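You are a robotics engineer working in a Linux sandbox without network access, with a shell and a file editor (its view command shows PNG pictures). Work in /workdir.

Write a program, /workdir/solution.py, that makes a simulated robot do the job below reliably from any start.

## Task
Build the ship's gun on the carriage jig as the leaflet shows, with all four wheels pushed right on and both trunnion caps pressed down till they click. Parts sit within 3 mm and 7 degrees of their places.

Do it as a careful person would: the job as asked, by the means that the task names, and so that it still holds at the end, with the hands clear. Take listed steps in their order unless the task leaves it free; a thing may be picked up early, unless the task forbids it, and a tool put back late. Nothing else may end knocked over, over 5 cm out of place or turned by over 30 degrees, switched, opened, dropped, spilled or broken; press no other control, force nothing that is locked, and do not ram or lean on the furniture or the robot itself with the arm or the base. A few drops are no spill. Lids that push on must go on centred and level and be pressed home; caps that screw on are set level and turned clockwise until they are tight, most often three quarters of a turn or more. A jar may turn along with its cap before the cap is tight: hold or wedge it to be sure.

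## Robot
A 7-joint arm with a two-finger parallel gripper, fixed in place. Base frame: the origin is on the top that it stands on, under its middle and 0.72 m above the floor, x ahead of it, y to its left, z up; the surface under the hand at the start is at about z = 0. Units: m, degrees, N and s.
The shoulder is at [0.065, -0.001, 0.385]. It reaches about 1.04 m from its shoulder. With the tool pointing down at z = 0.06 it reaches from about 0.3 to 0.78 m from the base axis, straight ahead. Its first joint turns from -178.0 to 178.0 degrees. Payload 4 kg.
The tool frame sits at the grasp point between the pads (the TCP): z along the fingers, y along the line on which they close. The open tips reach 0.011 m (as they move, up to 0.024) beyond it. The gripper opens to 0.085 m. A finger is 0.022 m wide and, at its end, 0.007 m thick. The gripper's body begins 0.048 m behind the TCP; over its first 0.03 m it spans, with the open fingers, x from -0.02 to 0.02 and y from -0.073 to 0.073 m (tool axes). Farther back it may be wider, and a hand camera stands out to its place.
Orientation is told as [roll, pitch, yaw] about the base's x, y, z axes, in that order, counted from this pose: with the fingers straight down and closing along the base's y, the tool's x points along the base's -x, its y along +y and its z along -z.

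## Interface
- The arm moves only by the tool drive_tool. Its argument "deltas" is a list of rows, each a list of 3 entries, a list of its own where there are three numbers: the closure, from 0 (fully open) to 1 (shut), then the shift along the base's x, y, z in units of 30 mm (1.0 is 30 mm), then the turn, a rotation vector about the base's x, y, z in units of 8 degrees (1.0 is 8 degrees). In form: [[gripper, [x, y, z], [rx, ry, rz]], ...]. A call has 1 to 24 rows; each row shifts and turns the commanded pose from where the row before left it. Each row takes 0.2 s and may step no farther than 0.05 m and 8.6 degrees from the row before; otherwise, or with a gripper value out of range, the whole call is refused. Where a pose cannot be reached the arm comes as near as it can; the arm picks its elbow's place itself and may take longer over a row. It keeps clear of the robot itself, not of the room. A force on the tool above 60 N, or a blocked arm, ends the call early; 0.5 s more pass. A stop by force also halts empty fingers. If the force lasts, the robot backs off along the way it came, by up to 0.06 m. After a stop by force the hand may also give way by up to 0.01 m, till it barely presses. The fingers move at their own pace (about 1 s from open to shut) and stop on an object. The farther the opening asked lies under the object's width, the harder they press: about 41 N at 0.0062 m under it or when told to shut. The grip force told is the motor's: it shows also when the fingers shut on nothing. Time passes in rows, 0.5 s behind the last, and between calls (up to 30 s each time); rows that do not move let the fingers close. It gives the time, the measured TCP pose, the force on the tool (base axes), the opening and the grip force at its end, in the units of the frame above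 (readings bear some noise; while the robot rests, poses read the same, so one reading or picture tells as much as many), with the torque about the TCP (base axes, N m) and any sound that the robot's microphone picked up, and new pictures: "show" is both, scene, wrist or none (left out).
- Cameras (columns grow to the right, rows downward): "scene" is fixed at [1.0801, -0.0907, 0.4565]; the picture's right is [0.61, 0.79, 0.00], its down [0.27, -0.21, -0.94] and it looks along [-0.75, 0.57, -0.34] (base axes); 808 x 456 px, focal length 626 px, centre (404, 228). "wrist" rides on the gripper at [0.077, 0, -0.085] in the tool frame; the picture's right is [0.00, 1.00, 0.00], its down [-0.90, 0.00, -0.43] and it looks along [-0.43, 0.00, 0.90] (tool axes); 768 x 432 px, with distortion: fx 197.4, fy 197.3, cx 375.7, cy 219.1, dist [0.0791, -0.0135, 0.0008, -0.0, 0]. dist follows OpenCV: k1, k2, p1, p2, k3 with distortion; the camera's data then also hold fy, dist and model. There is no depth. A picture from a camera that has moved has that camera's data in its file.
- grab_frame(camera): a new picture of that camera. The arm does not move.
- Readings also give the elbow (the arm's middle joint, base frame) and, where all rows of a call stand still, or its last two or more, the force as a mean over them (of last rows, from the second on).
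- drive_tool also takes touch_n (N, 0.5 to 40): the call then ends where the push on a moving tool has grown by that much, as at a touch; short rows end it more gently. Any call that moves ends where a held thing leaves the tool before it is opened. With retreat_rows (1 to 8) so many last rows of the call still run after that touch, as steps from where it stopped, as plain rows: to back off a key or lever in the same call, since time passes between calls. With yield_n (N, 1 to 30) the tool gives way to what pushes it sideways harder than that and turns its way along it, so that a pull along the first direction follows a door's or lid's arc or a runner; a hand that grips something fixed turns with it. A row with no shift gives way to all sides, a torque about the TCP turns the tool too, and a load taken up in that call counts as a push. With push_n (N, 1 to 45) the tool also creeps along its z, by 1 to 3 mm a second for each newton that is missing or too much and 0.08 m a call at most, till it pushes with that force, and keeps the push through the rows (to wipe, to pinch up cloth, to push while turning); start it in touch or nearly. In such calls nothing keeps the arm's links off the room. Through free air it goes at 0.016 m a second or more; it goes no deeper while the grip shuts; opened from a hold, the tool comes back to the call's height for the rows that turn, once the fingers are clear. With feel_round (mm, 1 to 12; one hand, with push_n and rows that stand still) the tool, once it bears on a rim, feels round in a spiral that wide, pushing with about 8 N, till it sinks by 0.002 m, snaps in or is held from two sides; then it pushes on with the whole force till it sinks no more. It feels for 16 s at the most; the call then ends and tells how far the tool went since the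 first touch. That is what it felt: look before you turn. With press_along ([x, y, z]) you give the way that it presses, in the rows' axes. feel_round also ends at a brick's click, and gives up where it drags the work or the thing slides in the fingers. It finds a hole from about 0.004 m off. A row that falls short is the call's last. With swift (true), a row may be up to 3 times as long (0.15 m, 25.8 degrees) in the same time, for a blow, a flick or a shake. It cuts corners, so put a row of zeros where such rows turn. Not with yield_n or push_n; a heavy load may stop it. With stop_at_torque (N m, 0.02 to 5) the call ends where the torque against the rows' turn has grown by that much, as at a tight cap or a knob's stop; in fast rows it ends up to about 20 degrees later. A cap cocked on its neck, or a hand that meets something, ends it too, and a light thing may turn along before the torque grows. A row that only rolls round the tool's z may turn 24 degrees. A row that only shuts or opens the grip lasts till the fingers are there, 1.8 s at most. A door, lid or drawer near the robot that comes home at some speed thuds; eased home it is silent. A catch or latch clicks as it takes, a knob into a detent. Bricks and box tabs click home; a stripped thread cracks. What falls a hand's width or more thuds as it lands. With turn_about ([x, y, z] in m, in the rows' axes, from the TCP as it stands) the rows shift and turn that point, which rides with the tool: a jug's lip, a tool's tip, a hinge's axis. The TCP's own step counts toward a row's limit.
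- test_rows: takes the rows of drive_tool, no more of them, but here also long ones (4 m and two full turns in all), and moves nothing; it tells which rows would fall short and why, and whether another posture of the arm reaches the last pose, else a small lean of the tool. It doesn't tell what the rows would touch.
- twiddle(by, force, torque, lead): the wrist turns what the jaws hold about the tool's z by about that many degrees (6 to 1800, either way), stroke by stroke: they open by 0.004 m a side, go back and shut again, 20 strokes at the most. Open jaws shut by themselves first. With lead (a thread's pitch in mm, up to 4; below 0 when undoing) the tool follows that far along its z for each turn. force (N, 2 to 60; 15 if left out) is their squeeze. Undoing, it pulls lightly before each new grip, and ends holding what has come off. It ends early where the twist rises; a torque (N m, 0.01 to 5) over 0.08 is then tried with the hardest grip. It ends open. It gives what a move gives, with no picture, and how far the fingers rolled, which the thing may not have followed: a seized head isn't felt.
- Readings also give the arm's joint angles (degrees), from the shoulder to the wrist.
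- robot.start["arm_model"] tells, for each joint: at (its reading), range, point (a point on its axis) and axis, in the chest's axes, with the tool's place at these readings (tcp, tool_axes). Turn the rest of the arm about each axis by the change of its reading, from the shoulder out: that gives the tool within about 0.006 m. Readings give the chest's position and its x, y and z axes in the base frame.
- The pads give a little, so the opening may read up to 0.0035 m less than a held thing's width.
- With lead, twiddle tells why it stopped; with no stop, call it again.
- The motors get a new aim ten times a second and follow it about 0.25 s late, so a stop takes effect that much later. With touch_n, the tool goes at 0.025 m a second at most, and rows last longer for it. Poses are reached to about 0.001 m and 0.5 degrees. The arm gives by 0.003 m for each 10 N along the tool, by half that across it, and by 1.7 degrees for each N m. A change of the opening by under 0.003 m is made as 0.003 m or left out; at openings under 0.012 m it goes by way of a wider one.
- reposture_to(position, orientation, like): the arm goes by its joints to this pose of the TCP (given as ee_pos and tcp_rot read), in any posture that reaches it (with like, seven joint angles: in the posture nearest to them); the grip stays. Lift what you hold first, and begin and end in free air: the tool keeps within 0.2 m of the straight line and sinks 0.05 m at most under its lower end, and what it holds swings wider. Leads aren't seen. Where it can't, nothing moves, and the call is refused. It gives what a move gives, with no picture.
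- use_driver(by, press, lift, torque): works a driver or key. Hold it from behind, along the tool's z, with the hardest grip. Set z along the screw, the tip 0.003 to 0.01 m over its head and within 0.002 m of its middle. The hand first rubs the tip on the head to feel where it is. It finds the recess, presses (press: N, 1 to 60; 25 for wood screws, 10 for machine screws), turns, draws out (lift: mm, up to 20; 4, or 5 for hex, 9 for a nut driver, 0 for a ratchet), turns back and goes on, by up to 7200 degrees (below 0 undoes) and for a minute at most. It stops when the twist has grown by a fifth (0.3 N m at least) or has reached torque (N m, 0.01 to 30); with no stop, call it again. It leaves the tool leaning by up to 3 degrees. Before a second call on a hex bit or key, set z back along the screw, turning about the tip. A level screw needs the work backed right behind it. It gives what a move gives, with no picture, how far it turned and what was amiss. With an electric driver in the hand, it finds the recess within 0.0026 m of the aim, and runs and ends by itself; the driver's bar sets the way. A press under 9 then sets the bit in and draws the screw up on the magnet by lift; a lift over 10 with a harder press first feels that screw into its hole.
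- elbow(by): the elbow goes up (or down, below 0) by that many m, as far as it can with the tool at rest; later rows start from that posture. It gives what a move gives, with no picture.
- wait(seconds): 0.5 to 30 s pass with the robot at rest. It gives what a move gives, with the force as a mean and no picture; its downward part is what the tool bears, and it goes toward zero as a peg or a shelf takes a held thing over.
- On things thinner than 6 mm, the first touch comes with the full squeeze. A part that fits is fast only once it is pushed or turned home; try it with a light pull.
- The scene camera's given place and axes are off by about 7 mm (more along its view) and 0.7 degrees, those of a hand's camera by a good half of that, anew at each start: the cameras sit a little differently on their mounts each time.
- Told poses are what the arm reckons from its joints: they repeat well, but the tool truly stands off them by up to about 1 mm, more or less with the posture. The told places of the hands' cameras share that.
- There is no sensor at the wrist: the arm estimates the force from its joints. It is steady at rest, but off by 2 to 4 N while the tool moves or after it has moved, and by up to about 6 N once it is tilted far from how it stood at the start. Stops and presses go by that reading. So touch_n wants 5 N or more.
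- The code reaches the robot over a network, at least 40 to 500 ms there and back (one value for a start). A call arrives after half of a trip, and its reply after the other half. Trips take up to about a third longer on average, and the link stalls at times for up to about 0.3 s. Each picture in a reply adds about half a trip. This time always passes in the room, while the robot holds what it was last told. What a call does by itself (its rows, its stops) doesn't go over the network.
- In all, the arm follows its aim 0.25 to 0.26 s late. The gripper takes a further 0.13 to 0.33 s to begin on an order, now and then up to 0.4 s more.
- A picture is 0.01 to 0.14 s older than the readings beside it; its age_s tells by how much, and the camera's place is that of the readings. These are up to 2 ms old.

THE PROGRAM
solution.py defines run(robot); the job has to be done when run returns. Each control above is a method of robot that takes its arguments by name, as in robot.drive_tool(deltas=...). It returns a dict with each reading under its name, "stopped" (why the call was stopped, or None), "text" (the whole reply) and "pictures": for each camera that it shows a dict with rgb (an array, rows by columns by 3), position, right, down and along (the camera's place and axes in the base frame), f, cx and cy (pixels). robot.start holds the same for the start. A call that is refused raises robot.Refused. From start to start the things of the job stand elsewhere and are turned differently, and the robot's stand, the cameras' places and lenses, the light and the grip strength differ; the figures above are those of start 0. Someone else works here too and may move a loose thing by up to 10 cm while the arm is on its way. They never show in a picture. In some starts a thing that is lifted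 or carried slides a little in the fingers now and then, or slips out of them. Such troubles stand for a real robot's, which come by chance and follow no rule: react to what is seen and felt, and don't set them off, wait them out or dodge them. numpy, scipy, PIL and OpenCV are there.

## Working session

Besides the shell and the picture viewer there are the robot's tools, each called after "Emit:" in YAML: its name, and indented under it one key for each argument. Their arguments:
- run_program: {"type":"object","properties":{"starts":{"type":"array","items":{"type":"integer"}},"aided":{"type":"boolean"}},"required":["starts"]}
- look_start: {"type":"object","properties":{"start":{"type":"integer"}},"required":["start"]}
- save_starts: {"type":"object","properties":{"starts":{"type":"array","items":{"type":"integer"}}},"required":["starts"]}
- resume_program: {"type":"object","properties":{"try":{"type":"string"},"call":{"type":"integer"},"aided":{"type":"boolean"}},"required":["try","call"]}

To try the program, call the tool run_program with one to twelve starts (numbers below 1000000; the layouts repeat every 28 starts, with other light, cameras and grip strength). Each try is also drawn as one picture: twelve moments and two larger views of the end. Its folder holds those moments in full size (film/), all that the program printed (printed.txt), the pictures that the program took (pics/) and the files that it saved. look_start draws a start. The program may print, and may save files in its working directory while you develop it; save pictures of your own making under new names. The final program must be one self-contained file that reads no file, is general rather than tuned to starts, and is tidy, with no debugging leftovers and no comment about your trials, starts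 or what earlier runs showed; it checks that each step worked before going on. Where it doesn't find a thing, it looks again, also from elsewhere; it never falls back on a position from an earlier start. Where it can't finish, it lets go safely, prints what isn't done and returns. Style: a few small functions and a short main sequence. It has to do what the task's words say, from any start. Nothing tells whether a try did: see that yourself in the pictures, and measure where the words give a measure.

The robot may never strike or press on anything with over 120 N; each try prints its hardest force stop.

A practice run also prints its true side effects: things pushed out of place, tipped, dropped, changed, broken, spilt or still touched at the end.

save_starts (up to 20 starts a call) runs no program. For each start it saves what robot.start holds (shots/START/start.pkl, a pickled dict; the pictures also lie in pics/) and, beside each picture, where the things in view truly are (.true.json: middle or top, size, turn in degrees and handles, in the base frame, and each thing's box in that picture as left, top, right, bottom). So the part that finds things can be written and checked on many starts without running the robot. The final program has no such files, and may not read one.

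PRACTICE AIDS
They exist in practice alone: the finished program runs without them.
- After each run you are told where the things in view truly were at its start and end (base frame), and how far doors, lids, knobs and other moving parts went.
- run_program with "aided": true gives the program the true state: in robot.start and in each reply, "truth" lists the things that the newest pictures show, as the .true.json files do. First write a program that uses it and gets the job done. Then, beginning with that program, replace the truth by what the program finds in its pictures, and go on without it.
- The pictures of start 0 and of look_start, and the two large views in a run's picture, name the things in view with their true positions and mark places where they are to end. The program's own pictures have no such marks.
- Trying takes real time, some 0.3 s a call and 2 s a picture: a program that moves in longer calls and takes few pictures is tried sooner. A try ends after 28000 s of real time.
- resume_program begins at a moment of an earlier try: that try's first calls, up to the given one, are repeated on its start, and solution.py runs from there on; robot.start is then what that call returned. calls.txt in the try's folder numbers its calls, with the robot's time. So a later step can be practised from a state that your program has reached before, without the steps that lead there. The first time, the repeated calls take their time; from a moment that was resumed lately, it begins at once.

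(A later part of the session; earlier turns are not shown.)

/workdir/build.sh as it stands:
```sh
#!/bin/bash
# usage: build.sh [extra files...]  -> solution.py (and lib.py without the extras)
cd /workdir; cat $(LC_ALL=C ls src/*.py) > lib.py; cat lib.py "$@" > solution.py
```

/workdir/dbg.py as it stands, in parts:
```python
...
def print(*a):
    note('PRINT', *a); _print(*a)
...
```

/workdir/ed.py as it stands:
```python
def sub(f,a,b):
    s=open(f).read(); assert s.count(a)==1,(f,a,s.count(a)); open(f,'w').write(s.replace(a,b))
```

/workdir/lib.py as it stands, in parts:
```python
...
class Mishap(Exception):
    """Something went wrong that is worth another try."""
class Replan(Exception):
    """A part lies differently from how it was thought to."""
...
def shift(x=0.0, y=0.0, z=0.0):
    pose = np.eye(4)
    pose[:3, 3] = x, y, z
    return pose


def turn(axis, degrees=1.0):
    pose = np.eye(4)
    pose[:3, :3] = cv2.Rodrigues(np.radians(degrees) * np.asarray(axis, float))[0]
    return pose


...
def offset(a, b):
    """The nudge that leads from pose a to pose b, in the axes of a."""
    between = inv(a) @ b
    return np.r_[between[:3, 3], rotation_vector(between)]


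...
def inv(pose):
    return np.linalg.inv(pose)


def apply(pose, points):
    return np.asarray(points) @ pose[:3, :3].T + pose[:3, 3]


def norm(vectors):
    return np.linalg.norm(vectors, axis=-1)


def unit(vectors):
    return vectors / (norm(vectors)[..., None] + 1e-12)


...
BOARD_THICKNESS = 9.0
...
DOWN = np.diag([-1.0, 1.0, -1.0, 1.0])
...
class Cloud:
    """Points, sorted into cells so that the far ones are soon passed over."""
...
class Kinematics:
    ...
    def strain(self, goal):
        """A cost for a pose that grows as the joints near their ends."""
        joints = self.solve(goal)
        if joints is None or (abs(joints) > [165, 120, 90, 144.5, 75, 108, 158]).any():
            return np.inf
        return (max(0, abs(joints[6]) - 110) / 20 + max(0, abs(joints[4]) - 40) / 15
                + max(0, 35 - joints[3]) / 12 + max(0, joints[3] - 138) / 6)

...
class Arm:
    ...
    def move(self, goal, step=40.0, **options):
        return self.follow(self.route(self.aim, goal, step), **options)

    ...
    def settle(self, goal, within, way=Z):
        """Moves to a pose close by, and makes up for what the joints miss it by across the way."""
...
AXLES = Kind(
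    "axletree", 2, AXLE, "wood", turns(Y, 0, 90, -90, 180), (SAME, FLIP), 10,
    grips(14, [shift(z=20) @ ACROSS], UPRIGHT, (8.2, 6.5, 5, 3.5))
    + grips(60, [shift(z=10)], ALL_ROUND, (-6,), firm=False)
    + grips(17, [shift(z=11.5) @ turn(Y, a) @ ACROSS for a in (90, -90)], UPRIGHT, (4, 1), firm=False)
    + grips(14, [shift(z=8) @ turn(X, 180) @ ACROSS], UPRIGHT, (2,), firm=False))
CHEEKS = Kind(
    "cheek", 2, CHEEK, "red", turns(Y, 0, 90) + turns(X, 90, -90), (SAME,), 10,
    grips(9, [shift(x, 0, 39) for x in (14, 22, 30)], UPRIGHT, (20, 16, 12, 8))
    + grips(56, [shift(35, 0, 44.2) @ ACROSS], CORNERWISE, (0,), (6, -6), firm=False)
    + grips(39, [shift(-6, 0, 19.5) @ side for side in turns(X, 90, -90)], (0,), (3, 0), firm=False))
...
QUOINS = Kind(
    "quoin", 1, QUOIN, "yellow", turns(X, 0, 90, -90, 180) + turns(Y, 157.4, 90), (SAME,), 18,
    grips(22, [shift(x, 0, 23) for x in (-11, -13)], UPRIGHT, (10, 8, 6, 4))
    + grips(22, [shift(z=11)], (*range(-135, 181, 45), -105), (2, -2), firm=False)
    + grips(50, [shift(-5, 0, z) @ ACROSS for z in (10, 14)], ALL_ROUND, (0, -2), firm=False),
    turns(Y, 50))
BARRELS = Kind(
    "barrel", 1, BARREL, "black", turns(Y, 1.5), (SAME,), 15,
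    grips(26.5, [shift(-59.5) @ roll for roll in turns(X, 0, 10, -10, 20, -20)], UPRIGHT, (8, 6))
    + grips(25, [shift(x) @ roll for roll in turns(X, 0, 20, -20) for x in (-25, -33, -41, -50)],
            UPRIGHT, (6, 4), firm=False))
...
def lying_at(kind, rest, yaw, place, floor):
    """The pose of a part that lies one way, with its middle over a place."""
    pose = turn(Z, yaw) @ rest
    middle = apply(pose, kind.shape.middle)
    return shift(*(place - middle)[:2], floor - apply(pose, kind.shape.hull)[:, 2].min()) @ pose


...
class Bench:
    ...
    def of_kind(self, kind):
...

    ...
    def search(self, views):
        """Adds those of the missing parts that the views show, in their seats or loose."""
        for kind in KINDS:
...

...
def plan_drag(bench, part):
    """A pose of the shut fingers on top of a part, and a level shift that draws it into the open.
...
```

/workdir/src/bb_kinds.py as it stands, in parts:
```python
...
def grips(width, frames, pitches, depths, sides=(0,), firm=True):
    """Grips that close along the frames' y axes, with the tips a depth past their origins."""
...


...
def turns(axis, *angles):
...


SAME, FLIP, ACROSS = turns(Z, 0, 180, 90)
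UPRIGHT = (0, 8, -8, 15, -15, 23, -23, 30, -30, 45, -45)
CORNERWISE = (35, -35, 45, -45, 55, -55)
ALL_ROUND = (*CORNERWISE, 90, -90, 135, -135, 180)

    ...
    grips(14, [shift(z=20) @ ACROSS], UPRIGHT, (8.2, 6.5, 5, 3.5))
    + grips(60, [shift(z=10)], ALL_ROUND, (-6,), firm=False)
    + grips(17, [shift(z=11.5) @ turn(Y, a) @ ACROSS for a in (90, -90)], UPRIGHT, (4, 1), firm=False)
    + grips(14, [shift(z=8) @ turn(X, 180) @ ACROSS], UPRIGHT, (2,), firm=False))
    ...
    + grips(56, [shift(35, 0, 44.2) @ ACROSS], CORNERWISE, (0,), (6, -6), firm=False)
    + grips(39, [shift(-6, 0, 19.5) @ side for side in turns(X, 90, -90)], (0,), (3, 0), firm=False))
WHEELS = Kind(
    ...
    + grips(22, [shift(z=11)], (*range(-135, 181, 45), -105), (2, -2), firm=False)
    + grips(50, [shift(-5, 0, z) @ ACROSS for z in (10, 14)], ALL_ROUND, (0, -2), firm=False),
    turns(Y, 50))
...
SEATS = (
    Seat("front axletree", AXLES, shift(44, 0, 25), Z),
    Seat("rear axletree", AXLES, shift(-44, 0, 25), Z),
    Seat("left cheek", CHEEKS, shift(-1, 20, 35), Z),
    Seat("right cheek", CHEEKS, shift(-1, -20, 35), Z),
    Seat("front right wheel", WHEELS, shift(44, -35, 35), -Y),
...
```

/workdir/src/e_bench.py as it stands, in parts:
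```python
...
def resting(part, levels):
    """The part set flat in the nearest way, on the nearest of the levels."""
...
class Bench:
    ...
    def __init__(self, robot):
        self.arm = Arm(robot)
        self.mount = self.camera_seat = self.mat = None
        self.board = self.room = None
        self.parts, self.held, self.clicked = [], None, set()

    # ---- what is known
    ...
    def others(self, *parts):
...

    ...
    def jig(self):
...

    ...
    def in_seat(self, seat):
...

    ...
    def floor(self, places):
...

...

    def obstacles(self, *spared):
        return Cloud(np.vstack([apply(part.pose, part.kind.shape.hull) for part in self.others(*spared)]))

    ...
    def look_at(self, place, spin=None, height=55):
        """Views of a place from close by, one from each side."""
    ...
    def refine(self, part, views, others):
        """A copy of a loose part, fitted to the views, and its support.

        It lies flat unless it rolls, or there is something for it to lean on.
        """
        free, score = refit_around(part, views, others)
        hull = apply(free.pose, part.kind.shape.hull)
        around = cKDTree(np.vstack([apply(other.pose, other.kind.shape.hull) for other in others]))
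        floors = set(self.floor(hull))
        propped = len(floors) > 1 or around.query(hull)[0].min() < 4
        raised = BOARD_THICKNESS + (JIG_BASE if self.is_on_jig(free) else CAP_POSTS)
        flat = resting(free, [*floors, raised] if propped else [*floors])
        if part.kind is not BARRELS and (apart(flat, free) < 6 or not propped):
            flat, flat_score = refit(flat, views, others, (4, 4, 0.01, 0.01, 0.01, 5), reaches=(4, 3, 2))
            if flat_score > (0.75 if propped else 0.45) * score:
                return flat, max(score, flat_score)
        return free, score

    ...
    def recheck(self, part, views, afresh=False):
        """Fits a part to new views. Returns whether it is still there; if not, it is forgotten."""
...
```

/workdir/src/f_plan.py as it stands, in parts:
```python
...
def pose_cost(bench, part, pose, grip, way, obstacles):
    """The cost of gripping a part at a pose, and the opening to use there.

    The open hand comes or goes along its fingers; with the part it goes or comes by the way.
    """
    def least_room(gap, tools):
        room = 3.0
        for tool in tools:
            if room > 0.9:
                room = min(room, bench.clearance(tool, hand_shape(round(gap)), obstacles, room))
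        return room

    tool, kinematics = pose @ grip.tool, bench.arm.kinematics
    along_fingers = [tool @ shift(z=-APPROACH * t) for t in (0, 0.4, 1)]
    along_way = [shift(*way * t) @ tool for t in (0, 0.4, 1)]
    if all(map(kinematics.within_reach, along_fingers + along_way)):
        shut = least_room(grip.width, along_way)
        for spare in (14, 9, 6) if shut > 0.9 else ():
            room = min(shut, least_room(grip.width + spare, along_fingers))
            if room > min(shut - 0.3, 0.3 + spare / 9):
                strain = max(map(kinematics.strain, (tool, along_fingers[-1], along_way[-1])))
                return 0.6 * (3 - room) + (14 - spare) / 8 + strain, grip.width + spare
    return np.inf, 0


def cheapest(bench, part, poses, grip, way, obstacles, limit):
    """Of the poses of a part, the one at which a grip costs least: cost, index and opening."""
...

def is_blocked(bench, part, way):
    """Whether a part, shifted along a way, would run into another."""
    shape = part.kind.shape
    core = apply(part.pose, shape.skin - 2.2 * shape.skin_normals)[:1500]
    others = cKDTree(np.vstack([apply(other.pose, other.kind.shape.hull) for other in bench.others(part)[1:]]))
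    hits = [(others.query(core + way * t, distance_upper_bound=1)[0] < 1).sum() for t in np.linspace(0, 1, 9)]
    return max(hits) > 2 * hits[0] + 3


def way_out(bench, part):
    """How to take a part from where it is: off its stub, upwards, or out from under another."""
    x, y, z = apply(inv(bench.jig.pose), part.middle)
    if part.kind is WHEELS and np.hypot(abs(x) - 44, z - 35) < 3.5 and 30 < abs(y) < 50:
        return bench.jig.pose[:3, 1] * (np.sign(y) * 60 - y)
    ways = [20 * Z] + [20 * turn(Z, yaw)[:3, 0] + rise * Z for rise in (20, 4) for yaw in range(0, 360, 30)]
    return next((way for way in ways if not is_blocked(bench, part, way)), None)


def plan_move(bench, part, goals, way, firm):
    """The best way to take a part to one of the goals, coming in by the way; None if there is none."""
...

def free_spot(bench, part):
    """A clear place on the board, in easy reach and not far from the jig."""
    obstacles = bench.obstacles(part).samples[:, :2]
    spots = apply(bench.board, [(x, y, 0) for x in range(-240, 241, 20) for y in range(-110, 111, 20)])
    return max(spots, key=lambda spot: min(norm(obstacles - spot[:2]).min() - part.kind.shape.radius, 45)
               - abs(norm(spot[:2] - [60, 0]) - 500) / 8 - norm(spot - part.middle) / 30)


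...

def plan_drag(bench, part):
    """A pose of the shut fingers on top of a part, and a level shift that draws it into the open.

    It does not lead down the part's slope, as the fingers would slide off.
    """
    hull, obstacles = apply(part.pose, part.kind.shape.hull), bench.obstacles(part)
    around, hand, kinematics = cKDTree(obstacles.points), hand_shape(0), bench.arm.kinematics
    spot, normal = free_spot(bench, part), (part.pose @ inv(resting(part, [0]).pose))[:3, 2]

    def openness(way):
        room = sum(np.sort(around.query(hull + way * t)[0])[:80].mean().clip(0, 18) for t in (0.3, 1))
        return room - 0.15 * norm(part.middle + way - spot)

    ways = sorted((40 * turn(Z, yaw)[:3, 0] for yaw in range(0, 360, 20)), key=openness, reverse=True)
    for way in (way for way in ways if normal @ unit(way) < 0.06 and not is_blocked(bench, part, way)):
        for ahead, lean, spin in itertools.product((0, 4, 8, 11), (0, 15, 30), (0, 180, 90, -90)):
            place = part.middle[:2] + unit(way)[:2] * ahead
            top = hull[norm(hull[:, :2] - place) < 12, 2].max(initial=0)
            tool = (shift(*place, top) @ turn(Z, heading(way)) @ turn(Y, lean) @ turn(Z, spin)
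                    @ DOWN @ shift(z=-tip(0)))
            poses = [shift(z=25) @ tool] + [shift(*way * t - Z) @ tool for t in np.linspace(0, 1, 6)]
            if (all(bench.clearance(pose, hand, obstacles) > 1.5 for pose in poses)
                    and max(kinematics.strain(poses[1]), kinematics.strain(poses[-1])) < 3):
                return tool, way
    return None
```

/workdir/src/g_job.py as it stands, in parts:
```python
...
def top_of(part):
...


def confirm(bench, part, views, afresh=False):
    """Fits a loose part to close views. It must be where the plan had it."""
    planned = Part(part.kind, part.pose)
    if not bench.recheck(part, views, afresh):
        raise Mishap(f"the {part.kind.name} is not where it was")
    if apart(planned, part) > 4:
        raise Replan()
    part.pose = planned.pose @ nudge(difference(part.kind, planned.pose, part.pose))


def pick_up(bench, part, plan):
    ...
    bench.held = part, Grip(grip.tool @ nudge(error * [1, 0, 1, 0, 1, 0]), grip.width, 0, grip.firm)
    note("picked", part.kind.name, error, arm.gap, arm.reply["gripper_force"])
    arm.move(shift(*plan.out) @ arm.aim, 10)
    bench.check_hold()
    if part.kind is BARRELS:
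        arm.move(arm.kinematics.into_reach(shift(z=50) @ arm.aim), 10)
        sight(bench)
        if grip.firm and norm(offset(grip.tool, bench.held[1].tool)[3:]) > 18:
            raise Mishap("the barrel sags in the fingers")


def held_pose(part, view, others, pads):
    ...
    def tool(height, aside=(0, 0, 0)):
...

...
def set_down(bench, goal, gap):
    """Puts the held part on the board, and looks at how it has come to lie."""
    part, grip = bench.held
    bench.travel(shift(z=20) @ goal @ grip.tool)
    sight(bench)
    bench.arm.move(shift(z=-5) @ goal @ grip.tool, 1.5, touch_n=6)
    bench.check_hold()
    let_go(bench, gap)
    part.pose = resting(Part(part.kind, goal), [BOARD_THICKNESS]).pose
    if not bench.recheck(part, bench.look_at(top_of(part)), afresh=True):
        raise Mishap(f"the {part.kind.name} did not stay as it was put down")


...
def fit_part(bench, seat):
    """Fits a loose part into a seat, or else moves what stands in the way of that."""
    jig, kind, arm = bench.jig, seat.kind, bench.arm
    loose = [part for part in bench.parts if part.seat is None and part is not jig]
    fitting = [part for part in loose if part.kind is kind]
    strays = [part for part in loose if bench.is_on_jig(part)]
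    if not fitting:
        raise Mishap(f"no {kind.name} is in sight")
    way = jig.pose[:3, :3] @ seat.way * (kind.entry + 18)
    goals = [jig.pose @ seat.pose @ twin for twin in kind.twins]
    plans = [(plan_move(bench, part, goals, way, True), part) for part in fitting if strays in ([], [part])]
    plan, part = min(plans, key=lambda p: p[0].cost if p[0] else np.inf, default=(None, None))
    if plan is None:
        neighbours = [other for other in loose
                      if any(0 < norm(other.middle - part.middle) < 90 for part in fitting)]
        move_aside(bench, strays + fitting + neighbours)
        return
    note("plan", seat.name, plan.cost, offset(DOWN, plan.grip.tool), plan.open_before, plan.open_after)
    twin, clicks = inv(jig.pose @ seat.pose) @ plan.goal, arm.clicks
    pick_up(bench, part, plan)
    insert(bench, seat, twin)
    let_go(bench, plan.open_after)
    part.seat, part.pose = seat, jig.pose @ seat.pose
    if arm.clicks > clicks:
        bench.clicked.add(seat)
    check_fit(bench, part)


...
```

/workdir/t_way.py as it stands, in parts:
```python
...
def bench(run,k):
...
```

```bash
cd /workdir && export OMP_NUM_THREADS=1 OPENBLAS_NUM_THREADS=1 && (for s in 3 4; do python3 t_dropplan.py $s tr ch wh qu ax ba > v/d_old$s.txt & done; wait; cat v/d_old3.txt v/d_old4.txt) && python3 - <<'E'
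from ed import sub
s=open('src/f_plan.py').read()
a=s.index('def free_spot'); b=s.index('def plan_drag')
s=s[:a]+'''def plan_fitting(bench, part):
    """The best way to take a part to the next seat of its kind; None if there is none."""
    seat = next(seat for seat in SEATS if seat.kind is part.kind and bench.in_seat(seat) is None)
    goals = [bench.jig.pose @ seat.pose @ twin for twin in part.kind.twins]
    return plan_move(bench, part, goals, bench.jig.pose[:3, :3] @ seat.way * (part.kind.entry + 18), firm=True)


def free_places(bench, part, rest, rise=0):
    """Poses of a part that lies one way, turned all round, each on a clear spot in easy reach."""
    obstacles, poses = cKDTree(bench.obstacles(part).samples[:, :2]), []
    spots = apply(bench.board, [(x, y, 0) for x in range(-240, 241, 20) for y in range(-110, 111, 20)])
    effort = ((norm((spots - bench.arm.kinematics.base)[:, :2]) - 500) / 35) ** 2 + norm(spots - part.middle) / 30
    for yaw in range(0, 360, 30):
        pose = lying_at(part.kind, rest, yaw, np.zeros(3), BOARD_THICKNESS + rise)
        outlines = spots[:, None] + Cloud(apply(pose, part.kind.shape.hull) * [1, 1, 0]).samples
        room = obstacles.query(outlines[..., :2])[0].min(1).clip(0, 55) * bench.floor(outlines).all(1)
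        poses.append(shift(*spots[np.argmax(room - effort - 50 * (room < 20)), :2]) @ pose)
    return np.array(poses)


def resting_places(bench, part):
    """For each way of putting a part down, upright first, its poses on free spots."""
    upright, *lying = part.kind.rests
    ways = [(upright, 0), *((tilt, 2.5) for tilt in part.kind.tilts), *((rest, 0) for rest in lying)]
    return [free_places(bench, part, rest, rise) for rest, rise in ways]


def plan_regrip(bench, part):
    """A move to a free spot that leaves the part nearer to upright, or else handy for the next move."""
    places, ups = resting_places(bench, part), (part.pose @ np.array(part.kind.twins))[:, 2, :3]
    rank = np.argmax([(ups @ poses[0, 2, :3]).max().round(3) for poses in places])

    def first_plan(choices):
        return next(filter(None, (plan_move(bench, part, goals, 20 * Z, firm=False) for goals in choices)), None)

    def onward_cost(pose):
        now, part.pose = part.pose, pose
        plan = first_plan(places[:rank]) if rank else plan_fitting(bench, part)
        part.pose = now
        return plan.cost if plan else np.inf

    plan = first_plan(places[:rank])
    if plan:
        return plan
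    costs = np.array([onward_cost(pose) for pose in places[rank]])
    return first_plan(places[rank][costs <= costs.min() + slack] for slack in (2, 8, np.inf))


def plan_release(bench):
    """A pose on a free spot in which the held part can be put down, and the opening to use."""
    part, grip = bench.held
    for goals in resting_places(bench, part):
        _, index, gap = cheapest(bench, part, goals, grip, 20 * Z, bench.obstacles(part), np.inf)
        if index is not None:
            return goals[index], gap
    as_held = free_places(bench, part, part.pose)
    return min(as_held, key=lambda goal: bench.arm.kinematics.strain(goal @ grip.tool)), grip.width + 12


'''+s[b:]
open('src/f_plan.py','w').write(s)
sub('src/f_plan.py','''    spot, normal = free_spot(bench, part), (part.pose @ inv(resting(part, [0]).pose))[:3, 2]
''','''    spot = apply(free_places(bench, part, part.pose)[0], part.kind.shape.middle)
    normal = (part.pose @ inv(resting(part, [0]).pose))[:3, 2]
''')
sub('src/f_plan.py','''        return room - 0.15 * norm(part.middle + way - spot)
''','''        return room - 0.15 * norm(part.middle + way - spot) - 15 * bench.failures_at(shift(*part.middle + way))
''')
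sub('src/f_plan.py','''    for way in (way for way in ways if normal @ unit(way) < 0.06 and not is_blocked(bench, part, way)):
''','''    for way in ways:
        if normal @ unit(way) > 0.06 or is_blocked(part, way, bench.others(part)):
            continue
''')
sub('src/f_plan.py','''def is_blocked(bench, part, way):
    """Whether a part, shifted along a way, would run into another."""''','''def is_blocked(part, way, others):
    """Whether a part, shifted along a way, would run into one of the others."""''')
sub('src/f_plan.py','''    others = cKDTree(np.vstack([apply(other.pose, other.kind.shape.hull) for other in bench.others(part)[1:]]))
    hits = [(others.query(''','''    around = cKDTree(np.vstack([apply(other.pose, other.kind.shape.hull) for other in others]))
    hits = [(around.query(''')
sub('src/f_plan.py','''    return next((way for way in ways if not is_blocked(bench, part, way)), None)''','''    others = [other for other in bench.parts if other is not part]
    return next((way for way in ways if not is_blocked(part, way, others)), None)''')
sub('src/f_plan.py','''                return 0.6 * (3 - room) + (14 - spare) / 8 + strain, grip.width + spare''','''                cost = 0.6 * (3 - room) + (14 - spare) / 8 + strain + 8 * bench.failures_at(tool)
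                return cost, grip.width + spare''')
sub('src/e_bench.py','''        self.parts, self.held, self.clicked = [], None, set()
''','''        self.parts, self.held, self.clicked, self.failures = [], None, set(), []
''')
sub('src/e_bench.py','''    def obstacles(self, *spared):''','''    def failures_at(self, pose):
        """How often a move has failed at about this pose."""
        return sum(norm((pose - old)[:3, 3]) < 20 and abs(pose[:3, 1] @ old[:3, 1]) > 0.9
                   and pose[:3, 2] @ old[:3, 2] > 0.95 for old in self.failures)

    def obstacles(self, *spared):''')
sub('src/g_job.py','''        raise Replan()
    arm.settle(tool @ shift(z=-14), 0.9, tool[:3, 2])
''','''        raise Replan()
    bench.failures.append(tool)
    arm.settle(tool @ shift(z=-14), 0.9, tool[:3, 2])
''')
sub('src/g_job.py','''            raise Mishap("the barrel sags in the fingers")
''','''            raise Mishap("the barrel sags in the fingers")
    bench.failures.pop()
''')
sub('src/g_job.py','''    if not bench.recheck(part, bench.look_at(top_of(part)), afresh=True):
        raise Mishap(f"the {part.kind.name} did not follow the fingers")
''','''    aim = part.middle
    if not bench.recheck(part, bench.look_at(top_of(part)), afresh=True) or norm(part.middle - aim) > 30:
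        bench.failures.append(shift(*aim))
        raise Mishap(f"the {part.kind.name} did not follow the fingers")
''')
sub('src/g_job.py','''    way = jig.pose[:3, :3] @ seat.way * (kind.entry + 18)
    goals = [jig.pose @ seat.pose @ twin for twin in kind.twins]
    plans = [(plan_move(bench, part, goals, way, True), part) for part in fitting if strays in ([], [part])]
''','''    plans = [(plan_fitting(bench, part), part) for part in fitting if strays in ([], [part])]
''')
sub('src/bb_kinds.py','''    + grips(60, [shift(z=10)], ALL_ROUND, (-6,), firm=False)
    + grips(17, [shift(z=11.5) @ turn(Y, a) @ ACROSS for a in (90, -90)], UPRIGHT, (4, 1), firm=False)''','''    + grips(60, [shift(z=10)], ALL_ROUND, (-6,), firm=False)
    + grips(17, [shift(z=11.5) @ turn(Y, a) @ ACROSS for a in (90, -90)], UPRIGHT, (4, 1, -3), firm=False)''')
sub('src/bb_kinds.py','ALL_ROUND = (*CORNERWISE, 90, -90, 135, -135, 180)','ALL_ROUND = (*CORNERWISE, 135, -135, 180)')
sub('src/bb_kinds.py','for z in (10, 14)], ALL_ROUND, (0, -2)','for z in (10, 14)], (*ALL_ROUND, 90, -90), (0, -2)')
sub('src/bb_kinds.py','''    + grips(39, [shift(-6, 0, 19.5) @ side for side in turns(X, 90, -90)], (0,), (3, 0), firm=False))''','''    + [grip for x, width in ((-6, 39), (12, 47), (-22, 31)) for side in turns(X, 90, -90)
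       for grip in grips(width, [shift(x, 0, width / 2) @ side], (0,), (3, 0), firm=False)])''')
E
./build.sh dbg.py; (python3 t_plan.py 0 1 2 3 4 5 6 7 8 9 10 11 12 13 > v/p0n.txt &  python3 t_plan.py 14 15 16 17 18 19 20 21 22 23 24 25 26 27 > v/p1n.txt; wait); cat v/p0n.txt v/p1n.txt
```

```text
tr {'RF': 8, 'F': 2, 'DRF': 2, 'DRRF': 2, 'DDDRRF': 1, 'RRF': 5} 70
   ch 4 3 2 [-174.  -37.] DDDDDDD
ch {'RF': 7, 'RRF': 8, 'DDDDDDD': 1, 'DRRF': 2, 'DRF': 2} 43
wh {'RF': 13, 'F': 7} 18
qu {'RF': 4, 'RRF': 4, 'RRRRF': 2, 'F': 5, 'RRRF': 3, 'DRRF': 2} 32
   ax 25 1 1 [-111.  -43.] DDDDDDD
   ax 4 1 3 [-132. -106.] DDDDDDD
   ax 25 1 2 [-169.   -1.] DDDDDDD
ax {'DDDRF': 1, 'F': 6, 'RRF': 6, 'RF': 2, 'DDDDDDD': 3, 'DRRF': 1, 'RRRRF': 1} 134
ba {'F': 19, 'RF': 1} 9
tr {'RF': 6, 'DRF': 2, 'F': 1, 'RRF': 7, 'DRRF': 3, 'DDRRF': 1} 84
   ch 4 3 2 [-130.   12.] DDDDDDD
ch {'RRF': 8, 'DRRF': 4, 'RF': 4, 'DDDDDDD': 1, 'DDRRF': 1, 'DRF': 2} 58
wh {'RF': 12, 'F': 6, 'RRF': 2} 38
qu {'RRF': 3, 'F': 1, 'RF': 8, 'RRRRF': 3, 'RRRF': 4, 'DDRRRF': 1} 30
   ax 25 0 2 [ 72. -66.] DDDDDDD
ax {'RRRF': 2, 'F': 4, 'RRRRF': 5, 'RRF': 5, 'DDDDDDD': 1, 'RF': 2, 'DRRF': 1} 70
ba {'F': 20} 8
0: Rtr:4.1/15/15 Rtr:7.5/23/23 9s [390. 400.] 90
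1: Rtr:4.1/15/15 Rtr:4.8/15/15 8s [290. 450.] 90
2: Rax:1.8/0/0 Rax:13.3/45/45 Rtr:4.1/15/15 Rtr:4.8/15/15 10s [290. 450.] 90
3: wh:4.0/20/25 Rtr:4.7/15/15 Rtr:7.6/23/23 8s [340. 450.] 90
4: ax:6.8/23/23 Rax:8.2/35/35 Rwh:16.6/55/35 5s [400. 440.] -180
5: Rtr:2.8/8/8 Rtr:4.1/15/15 11s [340. 400.] 90
6: Rtr:3.2/8/8 Rtr:4.1/15/15 11s [240. 450.] 90
7: Rtr:4.1/15/15 Rtr:4.8/15/15 12s [290. 450.] 90
8: Rax:5.0/0/0 Rax:13.6/35/55 Rtr:3.2/8/8 Rtr:4.1/15/15 12s [240. 450.] 90
9: qu:6.1/23/23 4s [400. 440.] 180
10: ba:4.1/8/8 Rtr:3.2/8/8 Rtr:4.1/15/15 9s [240. 450.] 90
11: Rax:0.5/0/0 Rax:15.3/35/55 Rtr:2.8/8/8 Rtr:4.1/15/15 15s [340. 400.] 90
12: ax:9.2/30/30 Rax:10.3/36/45 Rba:5.8/0/20 8s [400. 440.] 180
13: Rba:2.2/14/9 Rtr:4.1/15/15 9s [290. 450.] 90
14: ax:5.7/15/23 Rtr:2.9/8/8 8s [290. 400.] 90
15: 5s [523. -42.] 135
16: Rtr:2.9/8/8 7s [290. 400.] 90
17: Rba:1.7/14/6 4s [400. 440.] 180
18: Rtr:2.8/8/8 8s [ 450. -240.] 0
19: Rqu:16.9/35/55 Rtr:2.8/8/8 Rtr:4.1/15/15 10s [340. 400.] 90
20: Rax:13.4/35/55 Rtr:2.9/8/8 8s [290. 400.] 90
21: Rtr:3.2/8/8 Rtr:4.1/15/15 10s [240. 450.] 90
22: Rtr:2.8/8/8 Rtr:4.1/15/15 11s [340. 400.] 90
23: Rax:13.3/45/45 Rtr:3.2/8/8 Rtr:4.1/15/15 8s [240. 450.] 90
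24: Rtr:2.8/8/8 Rtr:4.1/15/15 8s [340. 400.] 90
25: 6s [488.  78.] 45
26: Rtr:2.8/8/8 Rtr:4.1/15/15 10s [340. 400.] 90
27: Rax:10.0/36/35 Rqu:6.4/30/30 8s [400. 340.] 180
```

```bash
cd /workdir && export OMP_NUM_THREADS=1 OPENBLAS_NUM_THREADS=1 && (for s in 3 4; do timeout 560 python3 t_dropplan.py $s tr ch wh qu ax ba > v/d_new$s.txt 2>&1 & done; wait; cat v/d_new3.txt v/d_new4.txt)
```

```text
tr {'RF': 8, 'F': 2, 'DRF': 2, 'DRRF': 2, 'DDDRRF': 1, 'RRF': 5} 72
ch {'RF': 7, 'RRF': 12, 'DRF': 1} 41
wh {'RF': 13, 'F': 7} 22
qu {'RF': 4, 'RRF': 4, 'RRRF': 5, 'F': 5, 'DRRF': 2} 35
ax {'RF': 4, 'F': 6, 'RRF': 6, 'RRRF': 1, 'RRRRRF': 1, 'DRRF': 1, 'RRRRF': 1} 56
ba {'F': 19, 'RF': 1} 10
tr {'RF': 6, 'DRF': 2, 'F': 1, 'RRF': 7, 'DRRF': 3, 'DDRRF': 1} 90
ch {'RRF': 14, 'DRRF': 2, 'RF': 4} 55
wh {'RF': 12, 'F': 6, 'RRF': 2} 42
qu {'RRF': 4, 'F': 1, 'RF': 8, 'RRRRF': 3, 'RRRF': 3, 'DDRRRF': 1} 44
ax {'RRRF': 4, 'F': 4, 'RRRRF': 3, 'RRF': 7, 'RF': 2} 58
ba {'F': 20} 9
```

```bash
cd /workdir && export OMP_NUM_THREADS=1 OPENBLAS_NUM_THREADS=1 && python3 - <<'E'
from t_way import *
for run,k,kind in (('038_start76',20,AXLES),('038_start68',73,CHEEKS),('038_start68',77,CHEEKS),('038_start45',104,BARRELS),('037_start75',96,QUOINS)):
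    L,b,v=bench(run,k); p=[q for q in b.of_kind(kind) if q.seat is None][0]; o=[]
    for i in range(4):
        pl=plan_fitting(b,p)
        if pl: o.append(('F',round(pl.cost,1),offset(DOWN,pl.grip.tool).round().tolist())); break
        pl=plan_regrip(b,p)
        if not pl: o.append(('D',plan_drag(b,p)[1].round())); break
        p.pose=pl.goal; o.append(('R',round(pl.cost,1),pl.grip.width,offset(DOWN,pl.grip.tool).round().tolist(),apply(inv(b.board),p.middle).round()[:2].tolist()))
    print(run,k,*o,sep='\n   ')
E
python3 - <<'E'
import glob,re
rows=[]
for f in sorted(glob.glob('/workdir/runs/0[23][0-9]_*/x_notes.txt')):
    L=open(f).read().split('\n'); plan=None
    for i,l in enumerate(L):
        if re.search(r'(plan|regrip) barrel',l): plan=re.search(r'\[(.*?)\]',l).group(1).split()
        if 'picked barrel' in l and plan:
            F=float(l.split()[-1]); sag=0; cur=None
            for m in L[i+1:i+9]:
                if ' slid ' in m or ' swung ' in m:
                    g=re.search(r'\[(.*?)\] ([0-9.]+)',m); v=list(map(float,g.group(1).split())); sc=float(g.group(2))
                    if ' slid ' in m:
                        if cur: sag+=cur[0]
                        cur=(v[4],sc)
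                    elif sc>1.15*cur[1]: cur=(v[4],sc)
                elif 'plan' in m or 'regrip' in m: break
            if cur: sag+=cur[0]
            rows.append((F,f[14:25],[round(float(x)) for x in plan],round(abs(sag))))
for r in sorted(rows):
    if r[0]<27 or r[3]>5: print(*r)
E
```

```text
038_start76
   20
   ('R', np.float64(5.4), 17, [27.0, 0.0, -12.0, -69.0, -69.0, 69.0], [-160.0, -110.0])
   ('R', np.float64(14.8), 60, [-17.0, 0.0, -27.0, 0.0, 45.0, 0.0], [-120.0, -110.0])
   ('F', np.float64(0.7), [0.0, 0.0, -36.0, 0.0, 0.0, -90.0])
038_start68
   73
   ('R', np.float64(3.0), 39, [6.0, -19.0, -20.0, -0.0, 127.0, 127.0], [-140.0, -10.0])
   ('R', np.float64(15.1), 56, [-35.0, -18.0, -54.0, -35.0, 35.0, 85.0], [-120.0, -70.0])
   ('F', np.float64(0.0), [-14.0, 0.0, -43.0, 0.0, 0.0, 0.0])
038_start68
   77
   ('R', np.float64(2.8), 47, [-12.0, -18.0, -24.0, -0.0, 127.0, 127.0], [-140.0, -10.0])
   ('R', np.float64(15.1), 56, [-35.0, -18.0, -54.0, -35.0, 35.0, 85.0], [-120.0, -70.0])
   ('F', np.float64(0.0), [-14.0, 0.0, -43.0, 0.0, 0.0, 0.0])
038_start45
   104
   ('R', np.float64(1.1), 25, [33.0, 0.0, -17.0, 0.0, 0.0, 0.0], [-120.0, -70.0])
   ('F', np.float64(0.3), [60.0, 0.0, -15.0, 0.0, 0.0, 0.0])
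037_start75
   96
   ('R', np.float64(15.5), 50, [5.0, -14.0, -24.0, -35.0, 35.0, 85.0], [-140.0, -110.0])
   ('F', np.float64(0.6), [11.0, 0.0, -37.0, 0.0, 0.0, 180.0])
17.6 037_start73 [-22, 0, -18, 0, 0, 0] 34
17.6 037_start73 [60, 3, -17, 10, 0, 0] 10
18.3 037_start73 [66, 0, -15, 0, 0, 0] 24
18.3 038_start45 [55, 0, -17, 0, 15, 0] 37
18.5 038_start45 [62, -3, -17, -10, -8, 1] 3
19.2 028_start28 [60, 0, -15, 0, 0, 180] 1
19.3 037_start82 [60, 0, -15, 0, 0, 180] 7
20.0 038_start47 [60, 0, -15, 0, 0, 180] 10
21.3 038_start45 [22, 0, -19, 0, 8, 0] 0
21.7 028_start34 [60, 0, -15, 0, 0, 180] 0
22.1 028_start35 [60, 0, -15, 0, 0, 180] 1
22.2 034_start24 [60, 0, -15, 0, 0, 180] 12
22.3 034_start23 [60, 0, -15, 0, 0, 180] 1
22.5 028_start48 [60, 0, -15, 0, 0, 180] 0
22.8 032_start11 [60, 0, -15, 0, 0, 180] 1
23.0 037_start59 [60, 0, -15, 0, 0, 180] 14
23.0 038_start45 [20, 0, -19, 0, 15, 0] 2
24.0 038_start45 [33, -7, -18, -20, 0, 0] 0
24.2 034_start13 [54, 0, -19, 24, 0, 178] 0
24.2 037_start70 [60, 0, -15, 0, 0, 180] 1
24.3 034_start13 [57, -3, -17, -10, 8, -1] 16
25.0 034_start22 [25, 0, -18, 0, 0, 180] 0
25.1 034_start22 [60, 0, -17, 0, 0, 180] 9
25.1 038_start60 [60, 0, -15, 0, 0, 0] 1
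25.8 034_start22 [60, 0, -15, 0, 0, 180] 0
25.9 025_start2/ [60, 0, -15, 0, 0, 180] 2
26.2 021_start2/ [60, 0, -16, 0, 0, 180] 1
26.4 034_start18 [60, 0, -15, 0, 0, 0] 1
26.6 038_start69 [57, 3, -17, 10, 8, 1] 10
28.0 037_start71 [60, -3, -17, -10, 0, 0] 29
```

```bash
cd /workdir && cp -r src old/src_039 && ./build.sh dbg.py && python3 -c "import solution"
```

```text
(no output)
```

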